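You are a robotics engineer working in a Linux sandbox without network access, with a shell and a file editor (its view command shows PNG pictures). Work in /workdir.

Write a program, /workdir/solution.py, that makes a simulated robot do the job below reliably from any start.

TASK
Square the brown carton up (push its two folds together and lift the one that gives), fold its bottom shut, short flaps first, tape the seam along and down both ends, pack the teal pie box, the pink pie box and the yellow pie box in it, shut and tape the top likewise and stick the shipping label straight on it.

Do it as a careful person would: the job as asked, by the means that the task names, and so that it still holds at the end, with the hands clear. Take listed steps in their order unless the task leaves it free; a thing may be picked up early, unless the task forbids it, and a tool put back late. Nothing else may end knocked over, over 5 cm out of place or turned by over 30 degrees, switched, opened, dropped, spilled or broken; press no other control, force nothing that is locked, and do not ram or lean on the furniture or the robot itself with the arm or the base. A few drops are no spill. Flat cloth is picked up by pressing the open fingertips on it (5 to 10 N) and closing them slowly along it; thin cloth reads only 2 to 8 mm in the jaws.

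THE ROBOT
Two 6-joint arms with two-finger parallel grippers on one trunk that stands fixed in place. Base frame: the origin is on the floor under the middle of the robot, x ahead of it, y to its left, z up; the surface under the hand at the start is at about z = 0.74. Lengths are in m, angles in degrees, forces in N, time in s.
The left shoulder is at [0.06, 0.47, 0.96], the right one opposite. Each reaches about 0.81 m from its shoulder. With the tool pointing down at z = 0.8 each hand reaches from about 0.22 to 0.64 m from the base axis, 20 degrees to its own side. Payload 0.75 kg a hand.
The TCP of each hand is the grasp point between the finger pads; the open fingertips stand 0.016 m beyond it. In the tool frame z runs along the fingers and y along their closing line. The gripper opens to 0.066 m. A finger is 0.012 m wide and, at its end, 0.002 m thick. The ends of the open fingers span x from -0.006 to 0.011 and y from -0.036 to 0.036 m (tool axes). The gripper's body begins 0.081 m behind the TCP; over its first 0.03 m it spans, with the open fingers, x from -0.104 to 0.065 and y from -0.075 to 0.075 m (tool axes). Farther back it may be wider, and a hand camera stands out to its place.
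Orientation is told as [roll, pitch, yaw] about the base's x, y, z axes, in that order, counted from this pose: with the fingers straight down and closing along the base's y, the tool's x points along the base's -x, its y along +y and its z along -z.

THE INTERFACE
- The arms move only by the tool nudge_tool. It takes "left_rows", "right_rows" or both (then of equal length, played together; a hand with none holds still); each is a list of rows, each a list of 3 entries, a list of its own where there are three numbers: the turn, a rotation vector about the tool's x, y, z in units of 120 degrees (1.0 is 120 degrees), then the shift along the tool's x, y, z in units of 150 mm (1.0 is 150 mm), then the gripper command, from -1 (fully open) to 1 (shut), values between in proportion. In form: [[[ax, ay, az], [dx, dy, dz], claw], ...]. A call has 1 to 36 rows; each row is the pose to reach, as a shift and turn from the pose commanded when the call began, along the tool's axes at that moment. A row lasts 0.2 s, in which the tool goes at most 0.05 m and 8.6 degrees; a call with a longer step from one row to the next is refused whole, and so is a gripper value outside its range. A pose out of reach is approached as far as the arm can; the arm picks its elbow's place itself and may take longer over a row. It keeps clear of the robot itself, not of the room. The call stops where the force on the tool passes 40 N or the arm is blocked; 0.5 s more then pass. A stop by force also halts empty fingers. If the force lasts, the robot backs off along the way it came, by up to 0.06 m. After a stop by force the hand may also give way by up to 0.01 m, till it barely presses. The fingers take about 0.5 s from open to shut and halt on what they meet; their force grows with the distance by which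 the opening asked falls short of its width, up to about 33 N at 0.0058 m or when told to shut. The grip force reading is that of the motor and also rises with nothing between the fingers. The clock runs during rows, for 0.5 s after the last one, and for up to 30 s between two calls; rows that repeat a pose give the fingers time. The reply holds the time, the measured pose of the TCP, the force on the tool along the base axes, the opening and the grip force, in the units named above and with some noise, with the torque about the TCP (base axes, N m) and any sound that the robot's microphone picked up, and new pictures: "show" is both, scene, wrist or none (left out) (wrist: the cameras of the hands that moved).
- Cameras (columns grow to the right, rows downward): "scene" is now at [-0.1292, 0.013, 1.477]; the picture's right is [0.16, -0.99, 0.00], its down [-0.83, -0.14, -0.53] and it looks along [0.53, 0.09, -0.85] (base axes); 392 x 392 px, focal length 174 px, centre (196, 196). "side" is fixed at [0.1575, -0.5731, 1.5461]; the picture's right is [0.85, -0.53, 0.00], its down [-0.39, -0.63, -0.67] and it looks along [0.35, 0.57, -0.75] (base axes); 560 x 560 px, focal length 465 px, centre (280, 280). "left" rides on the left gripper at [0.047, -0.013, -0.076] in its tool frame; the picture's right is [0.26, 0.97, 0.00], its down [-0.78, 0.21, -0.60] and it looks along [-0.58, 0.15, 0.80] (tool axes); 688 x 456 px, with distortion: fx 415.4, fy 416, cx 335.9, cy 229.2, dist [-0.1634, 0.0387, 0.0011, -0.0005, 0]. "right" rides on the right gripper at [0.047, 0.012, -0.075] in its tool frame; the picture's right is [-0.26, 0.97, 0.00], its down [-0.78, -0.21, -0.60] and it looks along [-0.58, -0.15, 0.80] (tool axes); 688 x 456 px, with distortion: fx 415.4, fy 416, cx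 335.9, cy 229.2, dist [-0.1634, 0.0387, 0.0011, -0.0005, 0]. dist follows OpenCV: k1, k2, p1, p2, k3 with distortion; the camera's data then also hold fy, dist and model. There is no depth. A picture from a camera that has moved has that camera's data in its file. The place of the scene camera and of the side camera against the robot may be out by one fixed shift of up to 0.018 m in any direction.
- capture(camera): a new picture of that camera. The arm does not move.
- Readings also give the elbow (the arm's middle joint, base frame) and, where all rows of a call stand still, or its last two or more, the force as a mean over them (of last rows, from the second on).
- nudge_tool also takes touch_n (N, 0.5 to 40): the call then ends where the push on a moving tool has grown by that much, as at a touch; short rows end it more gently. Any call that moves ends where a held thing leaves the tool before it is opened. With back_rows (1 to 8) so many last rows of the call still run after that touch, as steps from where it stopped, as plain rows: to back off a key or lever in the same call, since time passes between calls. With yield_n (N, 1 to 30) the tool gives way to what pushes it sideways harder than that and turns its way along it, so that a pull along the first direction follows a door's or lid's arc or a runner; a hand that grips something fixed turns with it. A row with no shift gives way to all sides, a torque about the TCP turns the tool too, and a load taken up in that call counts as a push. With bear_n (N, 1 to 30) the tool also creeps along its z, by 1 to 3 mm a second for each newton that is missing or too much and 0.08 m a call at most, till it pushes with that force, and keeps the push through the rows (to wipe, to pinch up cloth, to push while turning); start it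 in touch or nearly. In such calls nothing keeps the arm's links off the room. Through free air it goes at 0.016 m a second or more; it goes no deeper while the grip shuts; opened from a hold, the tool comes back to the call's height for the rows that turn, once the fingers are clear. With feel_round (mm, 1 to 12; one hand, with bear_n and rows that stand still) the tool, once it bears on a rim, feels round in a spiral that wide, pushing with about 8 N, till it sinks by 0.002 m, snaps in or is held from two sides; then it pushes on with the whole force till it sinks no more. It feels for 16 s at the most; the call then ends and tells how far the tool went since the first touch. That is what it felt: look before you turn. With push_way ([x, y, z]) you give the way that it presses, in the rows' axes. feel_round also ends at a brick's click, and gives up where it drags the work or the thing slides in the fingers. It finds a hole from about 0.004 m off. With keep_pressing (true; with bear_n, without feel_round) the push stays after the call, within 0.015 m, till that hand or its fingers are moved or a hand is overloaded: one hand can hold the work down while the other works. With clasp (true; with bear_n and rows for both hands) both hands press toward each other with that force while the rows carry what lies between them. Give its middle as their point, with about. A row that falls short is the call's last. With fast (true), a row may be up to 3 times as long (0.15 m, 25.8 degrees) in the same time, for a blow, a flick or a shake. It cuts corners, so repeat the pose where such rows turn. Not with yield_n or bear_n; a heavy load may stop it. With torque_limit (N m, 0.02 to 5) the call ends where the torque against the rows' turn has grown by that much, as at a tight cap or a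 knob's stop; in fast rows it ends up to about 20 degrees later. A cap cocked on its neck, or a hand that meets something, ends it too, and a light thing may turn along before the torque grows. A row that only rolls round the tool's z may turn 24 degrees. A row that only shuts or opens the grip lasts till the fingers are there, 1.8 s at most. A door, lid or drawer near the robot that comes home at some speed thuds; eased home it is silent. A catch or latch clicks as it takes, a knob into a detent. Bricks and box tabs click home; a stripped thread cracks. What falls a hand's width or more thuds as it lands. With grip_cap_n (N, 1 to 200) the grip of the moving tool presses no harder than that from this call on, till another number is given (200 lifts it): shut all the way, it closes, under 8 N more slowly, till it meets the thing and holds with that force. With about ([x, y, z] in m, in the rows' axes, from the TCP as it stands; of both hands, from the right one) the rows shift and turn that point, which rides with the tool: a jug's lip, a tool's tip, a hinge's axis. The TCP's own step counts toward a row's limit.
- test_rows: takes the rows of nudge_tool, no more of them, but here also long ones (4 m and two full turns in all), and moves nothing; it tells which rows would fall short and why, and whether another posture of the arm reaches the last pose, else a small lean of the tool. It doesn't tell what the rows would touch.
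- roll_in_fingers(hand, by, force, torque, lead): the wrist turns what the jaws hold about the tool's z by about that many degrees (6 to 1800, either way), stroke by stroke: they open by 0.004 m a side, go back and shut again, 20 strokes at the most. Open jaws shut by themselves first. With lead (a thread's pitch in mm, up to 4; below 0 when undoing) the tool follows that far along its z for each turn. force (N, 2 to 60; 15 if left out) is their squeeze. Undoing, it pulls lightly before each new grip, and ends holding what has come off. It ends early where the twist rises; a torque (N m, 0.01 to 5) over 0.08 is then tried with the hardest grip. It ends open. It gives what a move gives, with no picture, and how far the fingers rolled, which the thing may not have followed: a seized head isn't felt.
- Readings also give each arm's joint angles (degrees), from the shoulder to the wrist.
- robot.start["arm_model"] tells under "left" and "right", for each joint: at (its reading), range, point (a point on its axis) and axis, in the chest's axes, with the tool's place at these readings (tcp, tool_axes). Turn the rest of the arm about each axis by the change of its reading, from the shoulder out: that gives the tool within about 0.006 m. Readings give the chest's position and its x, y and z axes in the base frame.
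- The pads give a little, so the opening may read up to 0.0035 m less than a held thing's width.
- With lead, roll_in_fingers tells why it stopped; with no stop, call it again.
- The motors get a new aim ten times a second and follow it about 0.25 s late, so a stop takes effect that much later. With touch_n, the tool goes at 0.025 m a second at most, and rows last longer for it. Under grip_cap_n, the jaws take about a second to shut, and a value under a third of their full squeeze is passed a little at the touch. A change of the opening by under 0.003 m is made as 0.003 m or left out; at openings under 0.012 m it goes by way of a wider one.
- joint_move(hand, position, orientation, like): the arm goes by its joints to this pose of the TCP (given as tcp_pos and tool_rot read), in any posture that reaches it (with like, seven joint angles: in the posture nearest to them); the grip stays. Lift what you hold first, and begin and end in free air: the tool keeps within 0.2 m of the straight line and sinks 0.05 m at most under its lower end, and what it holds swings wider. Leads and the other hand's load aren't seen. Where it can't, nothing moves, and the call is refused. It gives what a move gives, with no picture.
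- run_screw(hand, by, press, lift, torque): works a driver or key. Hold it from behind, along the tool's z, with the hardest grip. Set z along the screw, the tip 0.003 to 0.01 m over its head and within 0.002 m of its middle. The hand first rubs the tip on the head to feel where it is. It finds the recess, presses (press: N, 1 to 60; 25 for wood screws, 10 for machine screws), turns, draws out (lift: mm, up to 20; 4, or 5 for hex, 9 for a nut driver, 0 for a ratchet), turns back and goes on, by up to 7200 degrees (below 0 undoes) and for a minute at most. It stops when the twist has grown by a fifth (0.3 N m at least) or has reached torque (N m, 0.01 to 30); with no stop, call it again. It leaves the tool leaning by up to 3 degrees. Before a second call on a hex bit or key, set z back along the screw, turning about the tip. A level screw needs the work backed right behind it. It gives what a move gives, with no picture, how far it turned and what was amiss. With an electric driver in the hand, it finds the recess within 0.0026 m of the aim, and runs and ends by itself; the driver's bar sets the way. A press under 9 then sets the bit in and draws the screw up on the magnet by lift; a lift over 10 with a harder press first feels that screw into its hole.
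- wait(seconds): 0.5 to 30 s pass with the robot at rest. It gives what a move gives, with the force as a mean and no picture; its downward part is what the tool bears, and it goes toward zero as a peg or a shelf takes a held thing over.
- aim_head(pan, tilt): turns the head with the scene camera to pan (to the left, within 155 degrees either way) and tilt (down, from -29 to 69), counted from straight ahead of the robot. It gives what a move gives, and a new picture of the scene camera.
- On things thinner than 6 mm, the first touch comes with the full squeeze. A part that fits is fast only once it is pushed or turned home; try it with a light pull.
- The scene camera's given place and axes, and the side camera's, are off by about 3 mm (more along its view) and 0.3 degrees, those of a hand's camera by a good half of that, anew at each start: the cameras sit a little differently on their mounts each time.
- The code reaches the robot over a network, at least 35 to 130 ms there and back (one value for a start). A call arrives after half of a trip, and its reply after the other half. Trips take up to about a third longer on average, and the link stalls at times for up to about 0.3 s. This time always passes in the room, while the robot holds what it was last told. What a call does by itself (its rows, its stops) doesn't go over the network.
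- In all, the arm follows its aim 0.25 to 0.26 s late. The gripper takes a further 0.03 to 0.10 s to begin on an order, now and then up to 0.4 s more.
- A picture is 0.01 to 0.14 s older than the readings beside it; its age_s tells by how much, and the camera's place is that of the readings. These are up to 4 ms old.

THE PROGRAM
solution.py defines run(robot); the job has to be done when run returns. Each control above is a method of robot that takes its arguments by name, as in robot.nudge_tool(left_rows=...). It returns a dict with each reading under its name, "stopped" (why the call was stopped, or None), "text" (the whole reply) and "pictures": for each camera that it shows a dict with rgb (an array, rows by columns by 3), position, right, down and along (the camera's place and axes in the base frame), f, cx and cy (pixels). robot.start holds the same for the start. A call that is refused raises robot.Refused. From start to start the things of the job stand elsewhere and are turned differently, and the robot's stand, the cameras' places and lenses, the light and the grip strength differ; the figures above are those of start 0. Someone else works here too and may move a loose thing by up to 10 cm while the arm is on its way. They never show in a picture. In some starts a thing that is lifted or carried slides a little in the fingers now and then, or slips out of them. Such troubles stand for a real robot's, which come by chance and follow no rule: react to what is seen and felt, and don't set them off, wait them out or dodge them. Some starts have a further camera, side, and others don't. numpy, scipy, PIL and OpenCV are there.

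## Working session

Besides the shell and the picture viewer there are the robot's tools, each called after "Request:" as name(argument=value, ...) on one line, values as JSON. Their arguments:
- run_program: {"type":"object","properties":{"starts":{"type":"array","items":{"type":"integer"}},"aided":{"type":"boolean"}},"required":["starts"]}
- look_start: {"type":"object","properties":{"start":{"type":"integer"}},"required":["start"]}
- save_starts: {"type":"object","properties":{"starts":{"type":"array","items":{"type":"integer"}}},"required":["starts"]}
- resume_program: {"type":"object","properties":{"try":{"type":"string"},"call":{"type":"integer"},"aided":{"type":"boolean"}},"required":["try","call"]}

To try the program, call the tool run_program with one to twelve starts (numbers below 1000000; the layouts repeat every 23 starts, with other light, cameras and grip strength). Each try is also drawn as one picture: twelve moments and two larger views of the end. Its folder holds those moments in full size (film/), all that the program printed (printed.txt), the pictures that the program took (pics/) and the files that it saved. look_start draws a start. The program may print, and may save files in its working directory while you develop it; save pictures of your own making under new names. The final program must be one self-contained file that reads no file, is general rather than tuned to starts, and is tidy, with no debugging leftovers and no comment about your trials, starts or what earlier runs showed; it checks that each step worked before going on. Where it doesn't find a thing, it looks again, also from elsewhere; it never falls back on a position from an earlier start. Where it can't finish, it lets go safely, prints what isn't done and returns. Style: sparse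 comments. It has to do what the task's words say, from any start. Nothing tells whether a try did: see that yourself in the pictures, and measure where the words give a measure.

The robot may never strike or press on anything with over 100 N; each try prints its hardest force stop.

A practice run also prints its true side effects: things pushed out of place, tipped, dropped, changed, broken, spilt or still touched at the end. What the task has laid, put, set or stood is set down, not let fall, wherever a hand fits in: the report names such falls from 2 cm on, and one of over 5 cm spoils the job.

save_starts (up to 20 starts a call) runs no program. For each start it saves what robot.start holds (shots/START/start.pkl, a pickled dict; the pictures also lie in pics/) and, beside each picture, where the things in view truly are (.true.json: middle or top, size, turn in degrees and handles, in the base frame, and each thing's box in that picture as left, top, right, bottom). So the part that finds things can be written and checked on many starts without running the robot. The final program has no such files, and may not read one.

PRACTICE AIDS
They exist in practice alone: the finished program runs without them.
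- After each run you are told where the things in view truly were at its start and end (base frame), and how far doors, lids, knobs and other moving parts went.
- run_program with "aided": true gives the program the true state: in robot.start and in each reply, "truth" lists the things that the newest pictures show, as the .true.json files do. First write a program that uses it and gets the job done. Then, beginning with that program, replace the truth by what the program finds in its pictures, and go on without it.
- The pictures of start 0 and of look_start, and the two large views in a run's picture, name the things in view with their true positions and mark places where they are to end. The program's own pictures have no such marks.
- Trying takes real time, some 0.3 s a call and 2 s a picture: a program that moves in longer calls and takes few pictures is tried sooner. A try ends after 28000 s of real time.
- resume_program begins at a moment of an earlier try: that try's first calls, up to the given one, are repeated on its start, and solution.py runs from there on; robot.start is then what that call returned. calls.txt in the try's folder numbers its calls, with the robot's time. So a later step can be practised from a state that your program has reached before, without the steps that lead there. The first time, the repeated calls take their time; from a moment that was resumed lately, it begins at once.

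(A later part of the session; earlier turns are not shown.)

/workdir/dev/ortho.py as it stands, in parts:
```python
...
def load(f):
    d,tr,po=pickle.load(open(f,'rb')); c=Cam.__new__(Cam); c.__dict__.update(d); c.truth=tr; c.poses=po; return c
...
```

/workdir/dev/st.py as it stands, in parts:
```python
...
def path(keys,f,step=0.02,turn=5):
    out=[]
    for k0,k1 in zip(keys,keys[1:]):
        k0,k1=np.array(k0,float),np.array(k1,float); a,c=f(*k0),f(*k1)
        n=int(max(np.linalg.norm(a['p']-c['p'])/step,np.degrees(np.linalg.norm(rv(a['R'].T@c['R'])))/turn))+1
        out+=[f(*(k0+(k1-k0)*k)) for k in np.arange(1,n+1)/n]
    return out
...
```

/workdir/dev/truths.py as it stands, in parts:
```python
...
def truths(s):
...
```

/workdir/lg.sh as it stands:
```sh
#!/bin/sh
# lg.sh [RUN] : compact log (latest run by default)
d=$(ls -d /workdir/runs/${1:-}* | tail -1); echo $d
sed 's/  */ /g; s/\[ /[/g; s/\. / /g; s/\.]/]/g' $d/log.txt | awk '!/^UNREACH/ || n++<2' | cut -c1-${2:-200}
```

```bash
cd /workdir; ./lg.sh 065; python3 - <<'P'
import cv2,glob,numpy as np
d='/workdir/runs/065_start22/pics/'
S=sorted(glob.glob(d+'*side.png'))[-12:]; L=sorted(glob.glob(d+'*right.png'))[-2:]
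A=[cv2.resize(cv2.imread(f)[210:410,170:370],(260,260),interpolation=cv2.INTER_CUBIC) for f in S]
B=[cv2.resize(cv2.imread(f),(520,345)) for f in L]
cv2.imwrite('/tmp/m.png',np.vstack([np.hstack(A[:4]),np.hstack(A[4:8]),np.hstack(A[8:]),np.hstack(B)]))
P
```

```text
/workdir/runs/065_start22
hover s,off,h [-11 37 60] -119.0 41 [0.868, 0.939] 
0.068 c605 l p [0.382 -0.065 0.919] dp [0.6 -1.4 0.5] dq [0.1 0.3 -0.6 0.2 0.3 -0.2] F [1 -2 3] w 0.0
lay s,off,h [-8 37 39] -119.0 42 [0.847, 0.918] 
0.045 c607 l p [0.372 -0.059 0.896] dp [-0 -0.4 0.3] dq [0.1 0.1 -0.1 -0.2 0.2 0.1] F [1 -1 3] w 0.0
lay s,off,h [-5 37 27] -119.0 27 [0.844, 0.895] 
0.025 c609 l p [0.366 -0.056 0.876] dp [0.2 -0.6 0.2] dq [0 0.1 -0.1 -0.4 0.1 0.3] F [1 -2 3] w 0.0
lay s,off,h [-1 38 17] -119.0 15 [0.844, 0.875] 
0.009 c611 l p [0.365 -0.055 0.864] dp [0.7 -0.5 3.8] dq [0 -0.2 0.1 -0.7 0.3 0.3] F [1 -1 6] w 0.0
lay s,off,h [0 38 10] -119.0 0 [0.844, 0.862] 
UNREACH right [0.4628 -0.1097 0.9567] [0 -35 151] -0.10698575993848047
press s,off,h [0 38 10] -119.0 0 [0.844, 0.862] 
wipe c618 l p [0.365 -0.055 0.863] dp [0.3 -0.5 3.4] dq [0.1 -0.2 -0 -0.4 0.4 -0.1] F [-1 3 6] w 0.0
wipe c618 r p [0.435 -0.102 0.862] dp [21.8 -19.8 -0.6] dq [-2.9 -0 -0.2 -0.8 -0.2 -0.3] F [15 3 5] w 0.0403
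wipe s,off,h [0 38 10] -119.0 0 [0.844, 0.862] 
KEEP LW call 619
open s,off,h [4 38 8] -119.0 0 [0.844, 0.857] 
out s,off,h [14 41 2] -118.0 0 [0.844, 0.845] 
away s,off,h [15 41 2] -118.0 0 [0.844, 0.845] 
away s,off,h [15 41 2] -118.0 0 [0.844, 0.845] 
wiped s,off,h [53 42 2] -118.0 0 [0.844, 0.845] 
wiped s,off,h [53 42 2] -118.0 0 [0.844, 0.845] 
end s,off,h [53 42 2] -118.0 0 [0.844, 0.845] 
end s,off,h [53 42 2] -118.0 0 [0.844, 0.845] 
KEEP LE call 633
```

View /tmp/m.png

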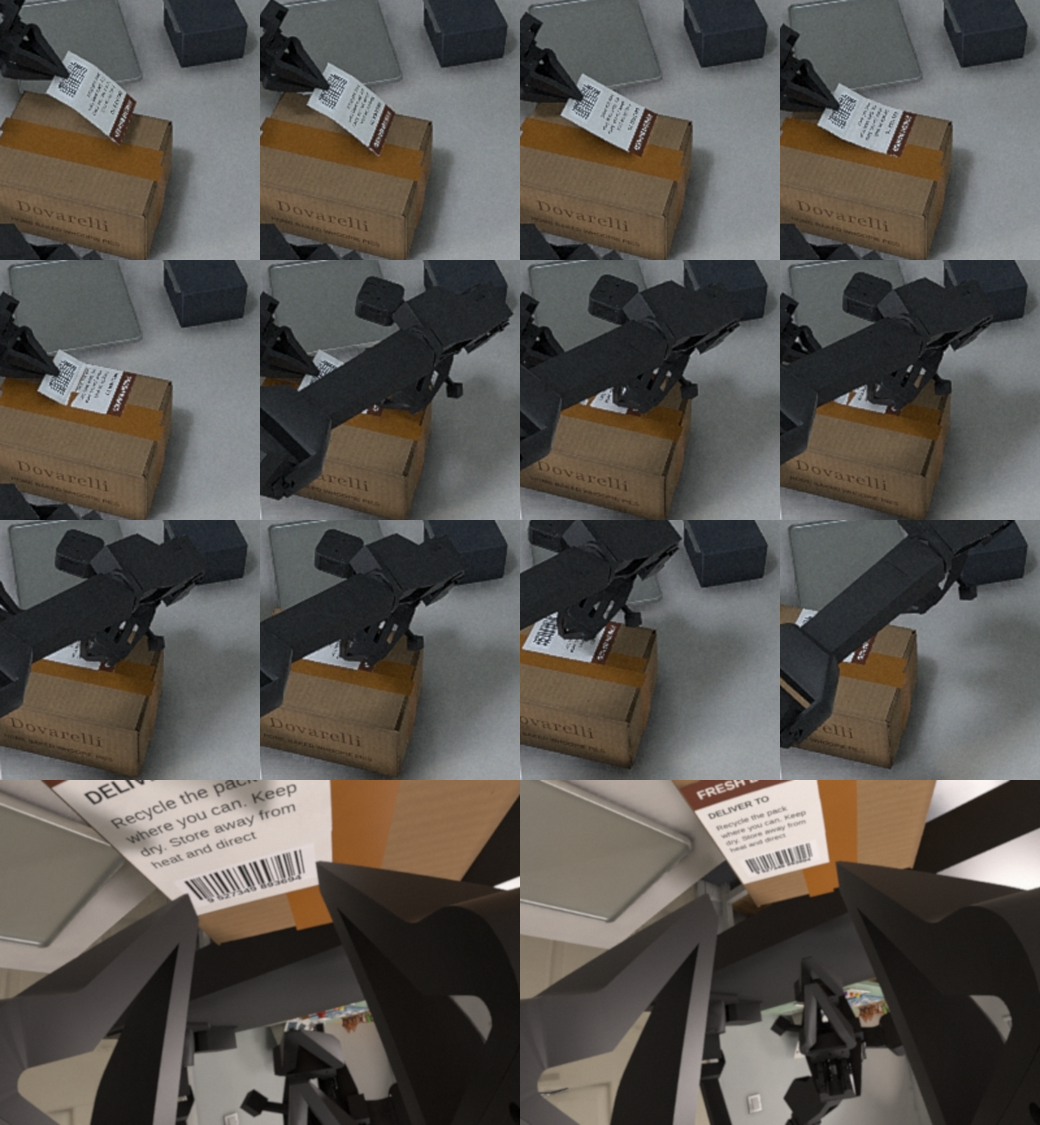

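```bash
cd /workdir
python3 - <<'P'
import sys,pickle,numpy as np,cv2
sys.path.insert(0,'dev'); from truths import truths
I=[]
for s in range(23):
    T=truths(s); st=pickle.load(open('shots/%d/start.pkl'%s,'rb')); g=lambda k:(T[k][0]['centre'],T[k][0].get('yaw')) if k in T else None
    print(s,'C',g('brown carton'),'tray',g('order tray'),'gun',g('red tape gun'),'lab',g('shipping label'),len(T.get('pie box',[])),st['head pan, tilt'],sorted(k for k in T if not k.startswith('brown') and k not in('pie box','order tray','red tape gun','shipping label','label feeder','tool tray','leaflet')))
    im=cv2.resize(st['pictures']['scene']['rgb'][130:310,80:340,::-1],None,fx=1.25,fy=1.25); cv2.putText(im,str(s),(3,14),0,.5,(0,255,255)); I.append(im)
I.append(I[0]*0); cv2.imwrite('/tmp/m.png',np.vstack([np.hstack(I[k:k+4]) for k in range(0,24,4)]))
print(st.keys())
P
```

```text
0 C ([0.454, -0.076, 0.742], -101.0) tray ([0.441, 0.214, 0.745], -83.0) gun None lab ([0.629, 0.208, 0.815], -119.0) 3 [9.4, 57.7] []
1 C ([0.462, -0.149, 0.742], -88.0) tray ([0.425, 0.198, 0.745], -106.0) gun None lab ([0.663, 0.133, 0.815], -123.0) 3 [-5.9, 41.9] []
2 C ([0.515, -0.115, 0.742], -90.0) tray ([0.452, 0.223, 0.745], -2.0) gun None lab ([0.67, 0.11, 0.815], -90.0) 3 [10.5, 44.6] []
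3 C ([0.476, -0.087, 0.742], -95.0) tray ([0.426, 0.206, 0.745], -102.0) gun None lab ([0.652, 0.129, 0.815], -71.0) 3 [13.4, 58.5] []
4 C ([0.461, -0.075, 0.742], -87.0) tray ([0.447, 0.185, 0.745], 85.0) gun None lab ([0.625, 0.059, 0.815], -72.0) 3 [11.6, 41.5] []
5 C ([0.471, -0.101, 0.742], -105.0) tray ([0.436, 0.277, 0.745], -89.0) gun None lab ([0.654, 0.136, 0.815], -79.0) 3 [9.7, 39.3] []
6 C ([0.451, -0.12, 0.742], -81.0) tray None gun None lab ([0.663, 0.181, 0.815], -102.0) 3 [6.8, 54.5] []
7 C ([0.441, -0.059, 0.742], -82.0) tray ([0.412, 0.213, 0.745], -94.0) gun None lab ([0.645, 0.194, 0.815], -70.0) 3 [8.8, 43.2] []
8 C ([0.363, -0.083, 0.742], -91.0) tray ([0.395, 0.227, 0.745], -111.0) gun None lab ([0.597, 0.147, 0.815], -99.0) 3 [2.2, 44.1] []
9 C ([0.429, -0.1, 0.742], -103.0) tray ([0.451, 0.194, 0.745], -92.0) gun None lab ([0.67, 0.162, 0.815], -119.0) 3 [4.4, 46.8] []
10 C ([0.374, -0.115, 0.742], -76.0) tray ([0.4, 0.222, 0.745], -116.0) gun None lab ([0.609, 0.12, 0.815], -102.0) 3 [-0.9, 57.6] []
11 C ([0.403, -0.126, 0.742], -64.0) tray ([0.414, 0.197, 0.745], -108.0) gun None lab ([0.611, 0.119, 0.815], -92.0) 3 [5.9, 49.9] []
12 C ([0.476, -0.132, 0.742], -100.0) tray ([0.459, 0.151, 0.745], 3.0) gun None lab ([0.651, 0.117, 0.815], -73.0) 3 [-3.3, 45.2] []
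13 C ([0.451, -0.072, 0.742], -96.0) tray ([0.465, 0.203, 0.745], -93.0) gun None lab ([0.66, 0.127, 0.815], -89.0) 3 [4.9, 40.5] []
14 C ([0.42, -0.09, 0.742], -118.0) tray ([0.408, 0.204, 0.745], 13.0) gun None lab ([0.625, 0.117, 0.815], -68.0) 3 [-7.8, 51.9] []
15 C ([0.394, -0.13, 0.742], -44.0) tray ([0.375, 0.213, 0.745], 3.0) gun None lab ([0.557, 0.175, 0.815], -90.0) 3 [2.6, 49.6] []
16 C ([0.477, -0.13, 0.742], -89.0) tray ([0.392, 0.172, 0.745], 169.0) gun None lab ([0.607, 0.113, 0.815], -108.0) 3 [1.2, 61.0] []
17 C ([0.454, -0.095, 0.742], -94.0) tray ([0.432, 0.248, 0.745], -7.0) gun None lab ([0.615, 0.063, 0.815], -91.0) 3 [1.4, 50.2] []
18 C ([0.473, -0.077, 0.742], -68.0) tray ([0.418, 0.199, 0.745], -76.0) gun None lab ([0.661, 0.119, 0.815], -85.0) 3 [5.2, 49.3] []
19 C ([0.498, -0.134, 0.742], -120.0) tray ([0.451, 0.179, 0.745], -93.0) gun None lab ([0.658, 0.121, 0.815], -77.0) 3 [4.3, 50.0] []
20 C ([0.488, -0.084, 0.742], -112.0) tray ([0.43, 0.205, 0.745], -90.0) gun None lab ([0.62, 0.16, 0.815], -90.0) 3 [3.5, 49.7] []
21 C ([0.465, -0.065, 0.742], -90.0) tray ([0.43, 0.205, 0.745], -90.0) gun None lab ([0.62, 0.16, 0.815], -90.0) 3 [4.1, 46.6] []
22 C ([0.465, -0.065, 0.742], -90.0) tray ([0.43, 0.205, 0.745], -90.0) gun None lab ([0.62, 0.16, 0.815], -90.0) 3 [2.3, 43.2] []
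dict_keys(['stopped', 'text', 't', 'left_tcp_pos', 'left_tool_rot', 'left_wrist_force', 'left_torque', 'left_width', 'left_grasp_force', 'left_joint angles', 'left_elbow', 'right_tcp_pos', 'right_tool_rot', 'right_wrist_force', 'right_torque', 'right_width', 'right_grasp_force', 'right_joint angles', 'right_elbow', 'chest position', 'chest axes', 'head pan, tilt', 'pictures', 'arm_model'])
```

View /tmp/m.png

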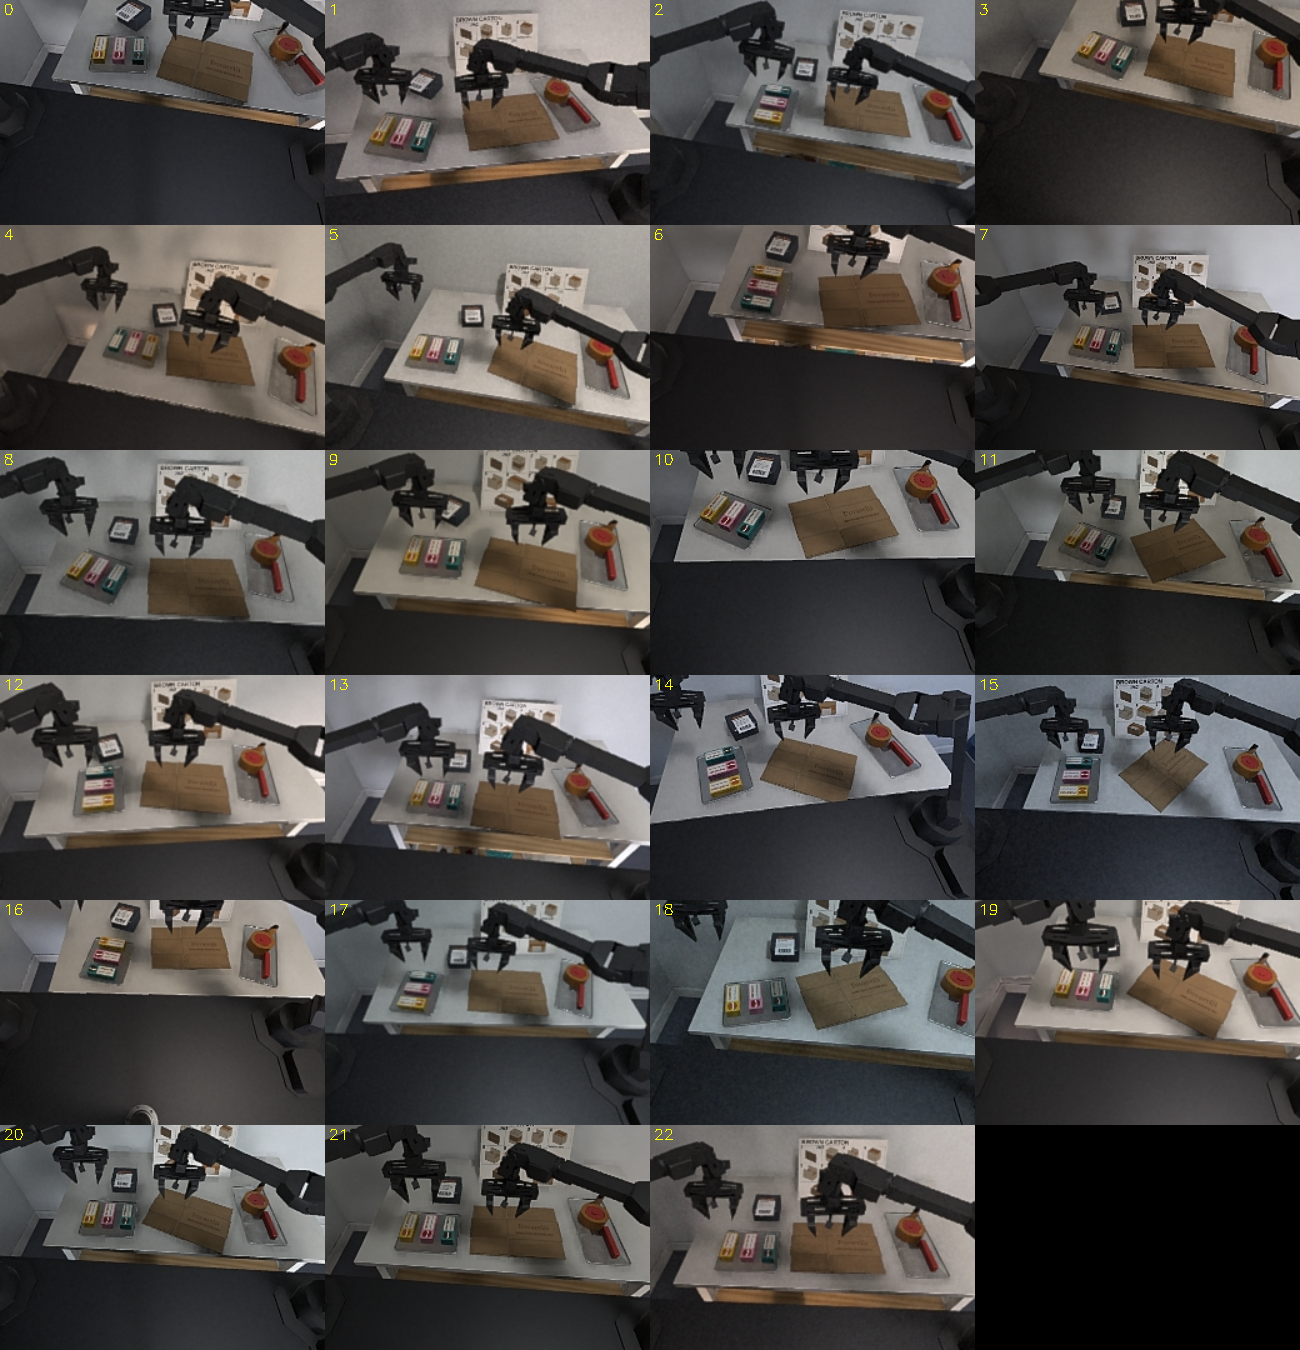

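```bash
cd /workdir; ls runs/*/cal.pkl; cat dev/cal1.py | head -30; cat dev/e2.py; cat dev/e14.py; python3 - <<'P'
import pickle,numpy as np,sys
sys.path.insert(0,'dev'); from truths import truths
for s in (0,1,5,8,14,15,22):
    st=pickle.load(open('shots/%d/start.pkl'%s,'rb')); p=st['pictures']
    print(s,st['chest position'],st['chest axes'][0],list(p),np.round(p['scene']['position'],3),round(p['scene']['f']),p['scene']['rgb'].shape,p['scene'].get('dist'),round(p['left']['f']),st['left_tcp_pos'],st['right_tcp_pos'])
print(st['arm_model']['left']); print({k:v for k,v in p['left'].items() if k!='rgb'})
for s in range(23):
    T=truths(s); print(s,[(t['centre'][:2],t['yaw']) for t in T.get('red tape gun',[])],[(t['centre'][:2],t['yaw'],t['size']) for t in T.get('tool tray',[])][:1],[(t['centre'][:2],t['yaw']) for t in T.get('leaflet',[])][:1]) if 'red tape gun' in T or 'tool tray' in T else 0
P
```

```text
runs/005_start21/cal.pkl
runs/005_start22/cal.pkl
import sys
for f in ('base','kin','vis'): exec(open(f'dev/{f}.py').read())
from scipy.optimize import least_squares
def flat_edges():
    # (a, b, outward normal)
    E=[]
    for sg in (-1,1):
        E.append(([0.465+sg*0.1265,-0.315,0.7515],[0.465+sg*0.1265,-0.115,0.7515],[sg,0,0]))
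        E.append(([0.465+sg*0.1265,-0.10,0.742],[0.465+sg*0.1265,0.035,0.742],[sg,0,0]))
    E.append(([0.42,0.04,0.744],[0.51,0.04,0.744],[0,1,0]))
    E.append(([0.42,-0.32,0.749],[0.51,-0.32,0.749],[0,-1,0]))
    return E
def fit(c,show=None):
    im=cv2.GaussianBlur(c.rgb.astype(np.float32),(0,0),1.0)+4
    br=(im[...,0]-im[...,2])/im.sum(-1); dark=(im.max(-1)<48).astype(np.float32); dark=cv2.dilate(dark,np.ones((7,7)))
    P=[];T=[];N=[]
    for a,b,n in flat_edges():
        a,b=np.array(a),np.array(b)
        for t in np.linspace(0,1,20): P.append(a+(b-a)*t); T.append(unit(b-a)); N.append(n)
    P,T,N=map(np.array,(P,T,N)); p0,Rr=c.p.copy(),c.R.copy(); x=np.zeros(6)
    def st(x): c.p=p0+x[:3]; c.R=ex(x[3:])@Rr
    for W in (60,40,25,12,6,4,4):
        st(x); u=c.proj(P); t=c.proj(P+T*0.002)-u; n=np.c_[-t[:,1],t[:,0]]; n/=np.linalg.norm(n,axis=1)[:,None]
        n*=np.sign(((c.proj(P+N*0.002)-u)*n).sum(1))[:,None]
        k=np.arange(-W-2,W+2.1,0.5); S=u[:,None]+n[:,None]*k[None,:,None]
        v=bil(br,S); g=v[:,:-8]-v[:,8:]; g*=(bil(dark,S)[:,4:-4]<0.1)
        g*=((S[:,4:-4]>3)&(S[:,4:-4]<[684,452])).all(-1)
        i=g.argmax(1); ok=g.max(1)>0.06; m=u+n*k[4:-4][i][:,None]
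        def res(x):
            st(x); return np.r_[((c.proj(P[ok])-m[ok])*n[ok]).sum(1), x[:3]/(0.003 if W>20 else 0.03), x[3:]/0.3]
POSES={'left': [([0.4938, 0.0253, 0.9528], [28.62, 24.07, -160.91]), ([0.3812, -0.0587, 1.0003], [10.81, 53.61, -165.48]), ([0.3343, -0.0206, 1.0244], [27.23, 52.33, -142.5]), ([0.2363, -0.0026, 0.9467], [68.78, 68.5, -111.05]), ([0.3578, 0.0246, 0.9304], [37.44, 20.57, -111.29]), ([0.374, 0.0469, 0.9645], [-35.41, 1.9, -31.36]), ([0.3343, -0.0068, 0.9304], [-32.13, -2.17, -16.26]), ([0.3898, -0.0075, 0.9588], [-35.46, 12.38, -18.72]), ([0.3191, -0.0321, 0.9579], [-9.55, -2.45, -32.84]), ([0.3119, -0.0723, 0.909], [-43.53, 3.11, 19.85]), ([0.4285, 0.0327, 1.0709], [-24.41, 61.13, 78.09]), ([0.4576, -0.0833, 1.0208], [-13.4, 44.48, 86.86]), ([0.2007, -0.168, 0.9493], [-42.18, -8.06, 41.59]), ([0.2287, -0.1889, 0.9748], [-47.54, 3.0, 56.75])], 'right': [([0.399, -0.1839, 1.0771], [-6.56, 30.88, 108.2]), ([0.4151, -0.2574, 0.9201], [-24.81, 12.37, 116.25]), ([0.4231, -0.2323, 0.9394], [0.77, 6.24, 85.41]), ([0.3091, -0.3211, 1.0025], [-32.34, 13.19, 103.32]), ([0.3072, -0.1955, 0.9725], [-33.35, 28.19, 90.92]), ([0.3944, -0.2262, 0.9742], [25.82, 10.34, 32.35]), ([0.311, -0.3118, 0.9194], [-40.85, 7.47, 101.35]), ([0.4377, -0.2766, 0.9614], [59.01, 41.03, -0.37]), ([0.3776, -0.1609, 0.9368], [27.25, 13.83, -3.29]), ([0.3946, -0.2085, 1.0658], [35.77, 37.14, -32.7]), ([0.4168, -0.1403, 1.0744], [16.81, 28.79, -7.35]), ([0.3376, -0.1022, 0.9326], [35.54, 9.57, -42.55]), ([0.507, -0.369, 0.9784], [-54.51, 50.67, -179.79]), ([0.2649, -0.1691, 0.9637], [70.71, 50.79, -71.02])]}

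def run(robot):
    b = Bot(robot); log=[]
    park={'left':([0.35,0.40,1.05],rpy(0,0,0)),'right':([0.35,-0.45,1.05],rpy(0,0,0))}
    b.go(**park)
    for h in H:
        for p,r in POSES[h]:
            b.go(hold=2,**{h:(p,rpy(*r))}); b.show('v',[h]); pic=b.cap(h)
            log.append((h,{k:v for k,v in b.last.items() if k not in('pictures','text')},pic,b.cmd[h]))
        b.go(**park)
    print(set(t['name'] for t in b.rep['truth']))
    pickle.dump((robot.start['arm_model'],robot.start['truth'],log),open('cal.pkl','wb'))
def front(b):
    for t in b.last.get('truth',[]):
        if t['name']=='brown carton': return np.array(t['centre']),t['yaw']
    return np.array([0.425,-0.105,0.742]),-90
def run(robot):
    b = Bot(robot)
    RL=lean(35,-60,True); RR=lean(10,30,True,1)
    b.jmove('left',[0.465,0.0,0.86],RL); b.jmove('right',[0.465,-0.26,0.86],RR); b.show('jm',q=True)
    b.go(left=tip([0.465,0.01,0.76],RL), right=tip([0.465,-0.23,0.765],RR))
    b.go(left=dict(by=[0,0,-0.011],F=[0,0,-2]), right=dict(by=[0,0,-0.012],F=[0,0,-2]),step=0.005); b.show('down')
    b.go(left=dict(by=[-0.04,-0.04,0]), right=dict(by=[-0.04,-0.04,0]),step=0.008); b.show('drag'); ang(b)
    b.go(left=dict(by=[0,0,0.08],F=O3), right=dict(by=[0,0,0.08],F=O3)); b.cap('side'); ang(b)
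    c,yaw=front(b); A=rz(np.radians(yaw+90))
    def W(x,y,z): return np.r_[c[:2],0]+A@[x-0.465,y+0.065,z]
    RL=A@lean(48,-10,sg=-1); RR=A@lean(45,90,sg=1); w=0.06; X=0.41; Y=-0.07
    b.jgo(left=tip(W(0.325,Y,0.82),RL,w=0), right=tip(W(X,-0.335,0.82),RR,-w/2,w=w))
    b.go(left=tip(W(0.325,Y,0.765),RL), right=tip(W(X,-0.335,0.765),RR,-w/2))
    b.go(left=tip(W(0.33,Y,0.748),RL), right=tip(W(X,-0.335,0.742),RR,-w/2),step=0.006); b.settle('left')
    b.go(left=tip(W(0.342,Y,0.748),RL),step=0.003); b.go(left=tip(W(0.345,Y,0.744),RL),step=0.002)
    b.go(left=dict(F=[0,0,-9]),hold=1); b.show('press',['left'],q=True)
    b.go(right=tip(W(X,-0.312,0.742),RR,-w/2),step=0.004)
    def P(a):
        r=np.interp(a,[0,30],[0.142,0.132]); a=np.radians(a)
        return tip(W(X,-0.17-r*np.cos(a)-0.0035*np.sin(a),0.7435+r*np.sin(a)-0.0035*np.cos(a)),RR,-w/2,w=w)
    def mv(a,c,n=None):
        b.play({'right':[row(P(t)) for t in np.linspace(a,c,n or int(abs(a-c)/5)+1)]}); return ang(b,'%d'%c)
    mv(1,90); mv(90,153); b.show('153'); b.cap('side'); ang(b); mv(153,100); mv(100,80); b.wait(3); ang(b)
    b.go(right=dict(by=[0,-0.06,0.05]),left=dict(F=O3,by=[-0.005,0,0.005])); b.go(left=dict(by=[-0.02,0.02,0.06])); b.cap('side'); ang(b); keep(b,'sq')
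0 [0.0, 0.0, 0.96] [1.0, -0.0004, 0.0] ['scene', 'right', 'left', 'side'] [-0.129  0.013  1.477] 174 (392, 392, 3) None 415 [0.4507, 0.3575, 1.0311] [0.286, -0.0354, 1.0495]
1 [-0.0001, -0.0001, 0.96] [1.0, -0.0004, 0.0] ['scene', 'right', 'left', 'side'] [-0.11  -0.01   1.501] 180 (392, 392, 3) None 415 [0.3742, 0.1845, 1.0013] [0.3417, -0.0854, 0.9829]
5 [-0.0001, 0.0, 0.9599] [1.0, -0.0004, 0.0] ['scene', 'right', 'left', 'side'] [-0.109  0.017  1.506] 157 (392, 392, 3) None 415 [0.4597, 0.3733, 1.0374] [0.3481, -0.0483, 0.9757]
8 [0.0, 0.0001, 0.96] [1.0, 0.0, 0.0] ['scene', 'right', 'left', 'side'] [-0.112  0.004  1.498] 174 (392, 392, 3) None 415 [0.3468, 0.2324, 1.0393] [0.282, -0.0591, 1.0326]
14 [-0.0, 0.0001, 0.96] [1.0, -0.0004, 0.0] ['scene', 'right', 'left', 'side'] [-0.122 -0.012  1.485] 171 (392, 392, 3) None 415 [0.397, 0.2414, 1.0304] [0.3434, -0.0797, 0.9962]
15 [0.0, 0.0, 0.9598] [1.0, 0.0, 0.0] ['scene', 'right', 'left', 'side'] [-0.118  0.004  1.489] 156 (392, 392, 3) None 415 [0.3654, 0.2016, 0.9767] [0.3303, -0.1235, 1.0179]
22 [0.0, 0.0002, 0.96] [1.0, -0.0004, 0.0] ['scene', 'right', 'left', 'side'] [-0.111  0.004  1.499] 178 (392, 392, 3) None 415 [0.3459, 0.2334, 1.0292] [0.2778, -0.0755, 1.0463]
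{'at': [39.57, 3.14, 0.0, 92.08, 0.09, 85.8, 39.38], 'range': [[-175.0, 175.0], [-104.0, 70.0], [0.0, 0.0], [2.0, 178.0], [-175.0, 175.0], [-105.0, 126.0], [-175.0, 175.0]], 'point': [[0.06, 0.47, -0.0481], [0.06, 0.47, 0.0], [0.06, 0.47, 0.0], [0.1185, 0.4217, 0.2963], [0.272, 0.2948, 0.2781], [0.3488, 0.2314, 0.269], [0.3473, 0.2324, 0.1643]], 'axis': [[0.0, 0.0, -1.0], [0.637, 0.7709, 0.0], [0.0, 0.0, 0.0], [0.637, 0.7709, 0.0], [-0.7677, 0.6343, 0.0908], [0.6369, 0.771, -0.0015], [0.0146, -0.0101, 0.9998]], 'slides': [False, False, False, False, False, False, False], 'tcp': [0.3459, 0.2334, 0.0693], 'tool_axes': [[-0.9999, 0.0023, 0.0139], [0.0024, 0.9999, 0.0101], [-0.0138, 0.0101, -0.9999]]}
{'position': array([0.2989, 0.2197, 1.1044]), 'right': array([-0.2529,  0.9674,  0.0145]), 'down': array([0.7858, 0.1966, 0.5864]), 'along': array([ 0.5645,  0.1596, -0.8099]), 'f': 415.4, 'cx': 335.9, 'cy': 229.2, 'fy': 416.0, 'dist': array([-0.1634,  0.0387,  0.0011, -0.0005,  0.    ]), 'model': 'radial', 'age_s': 0.034}
```

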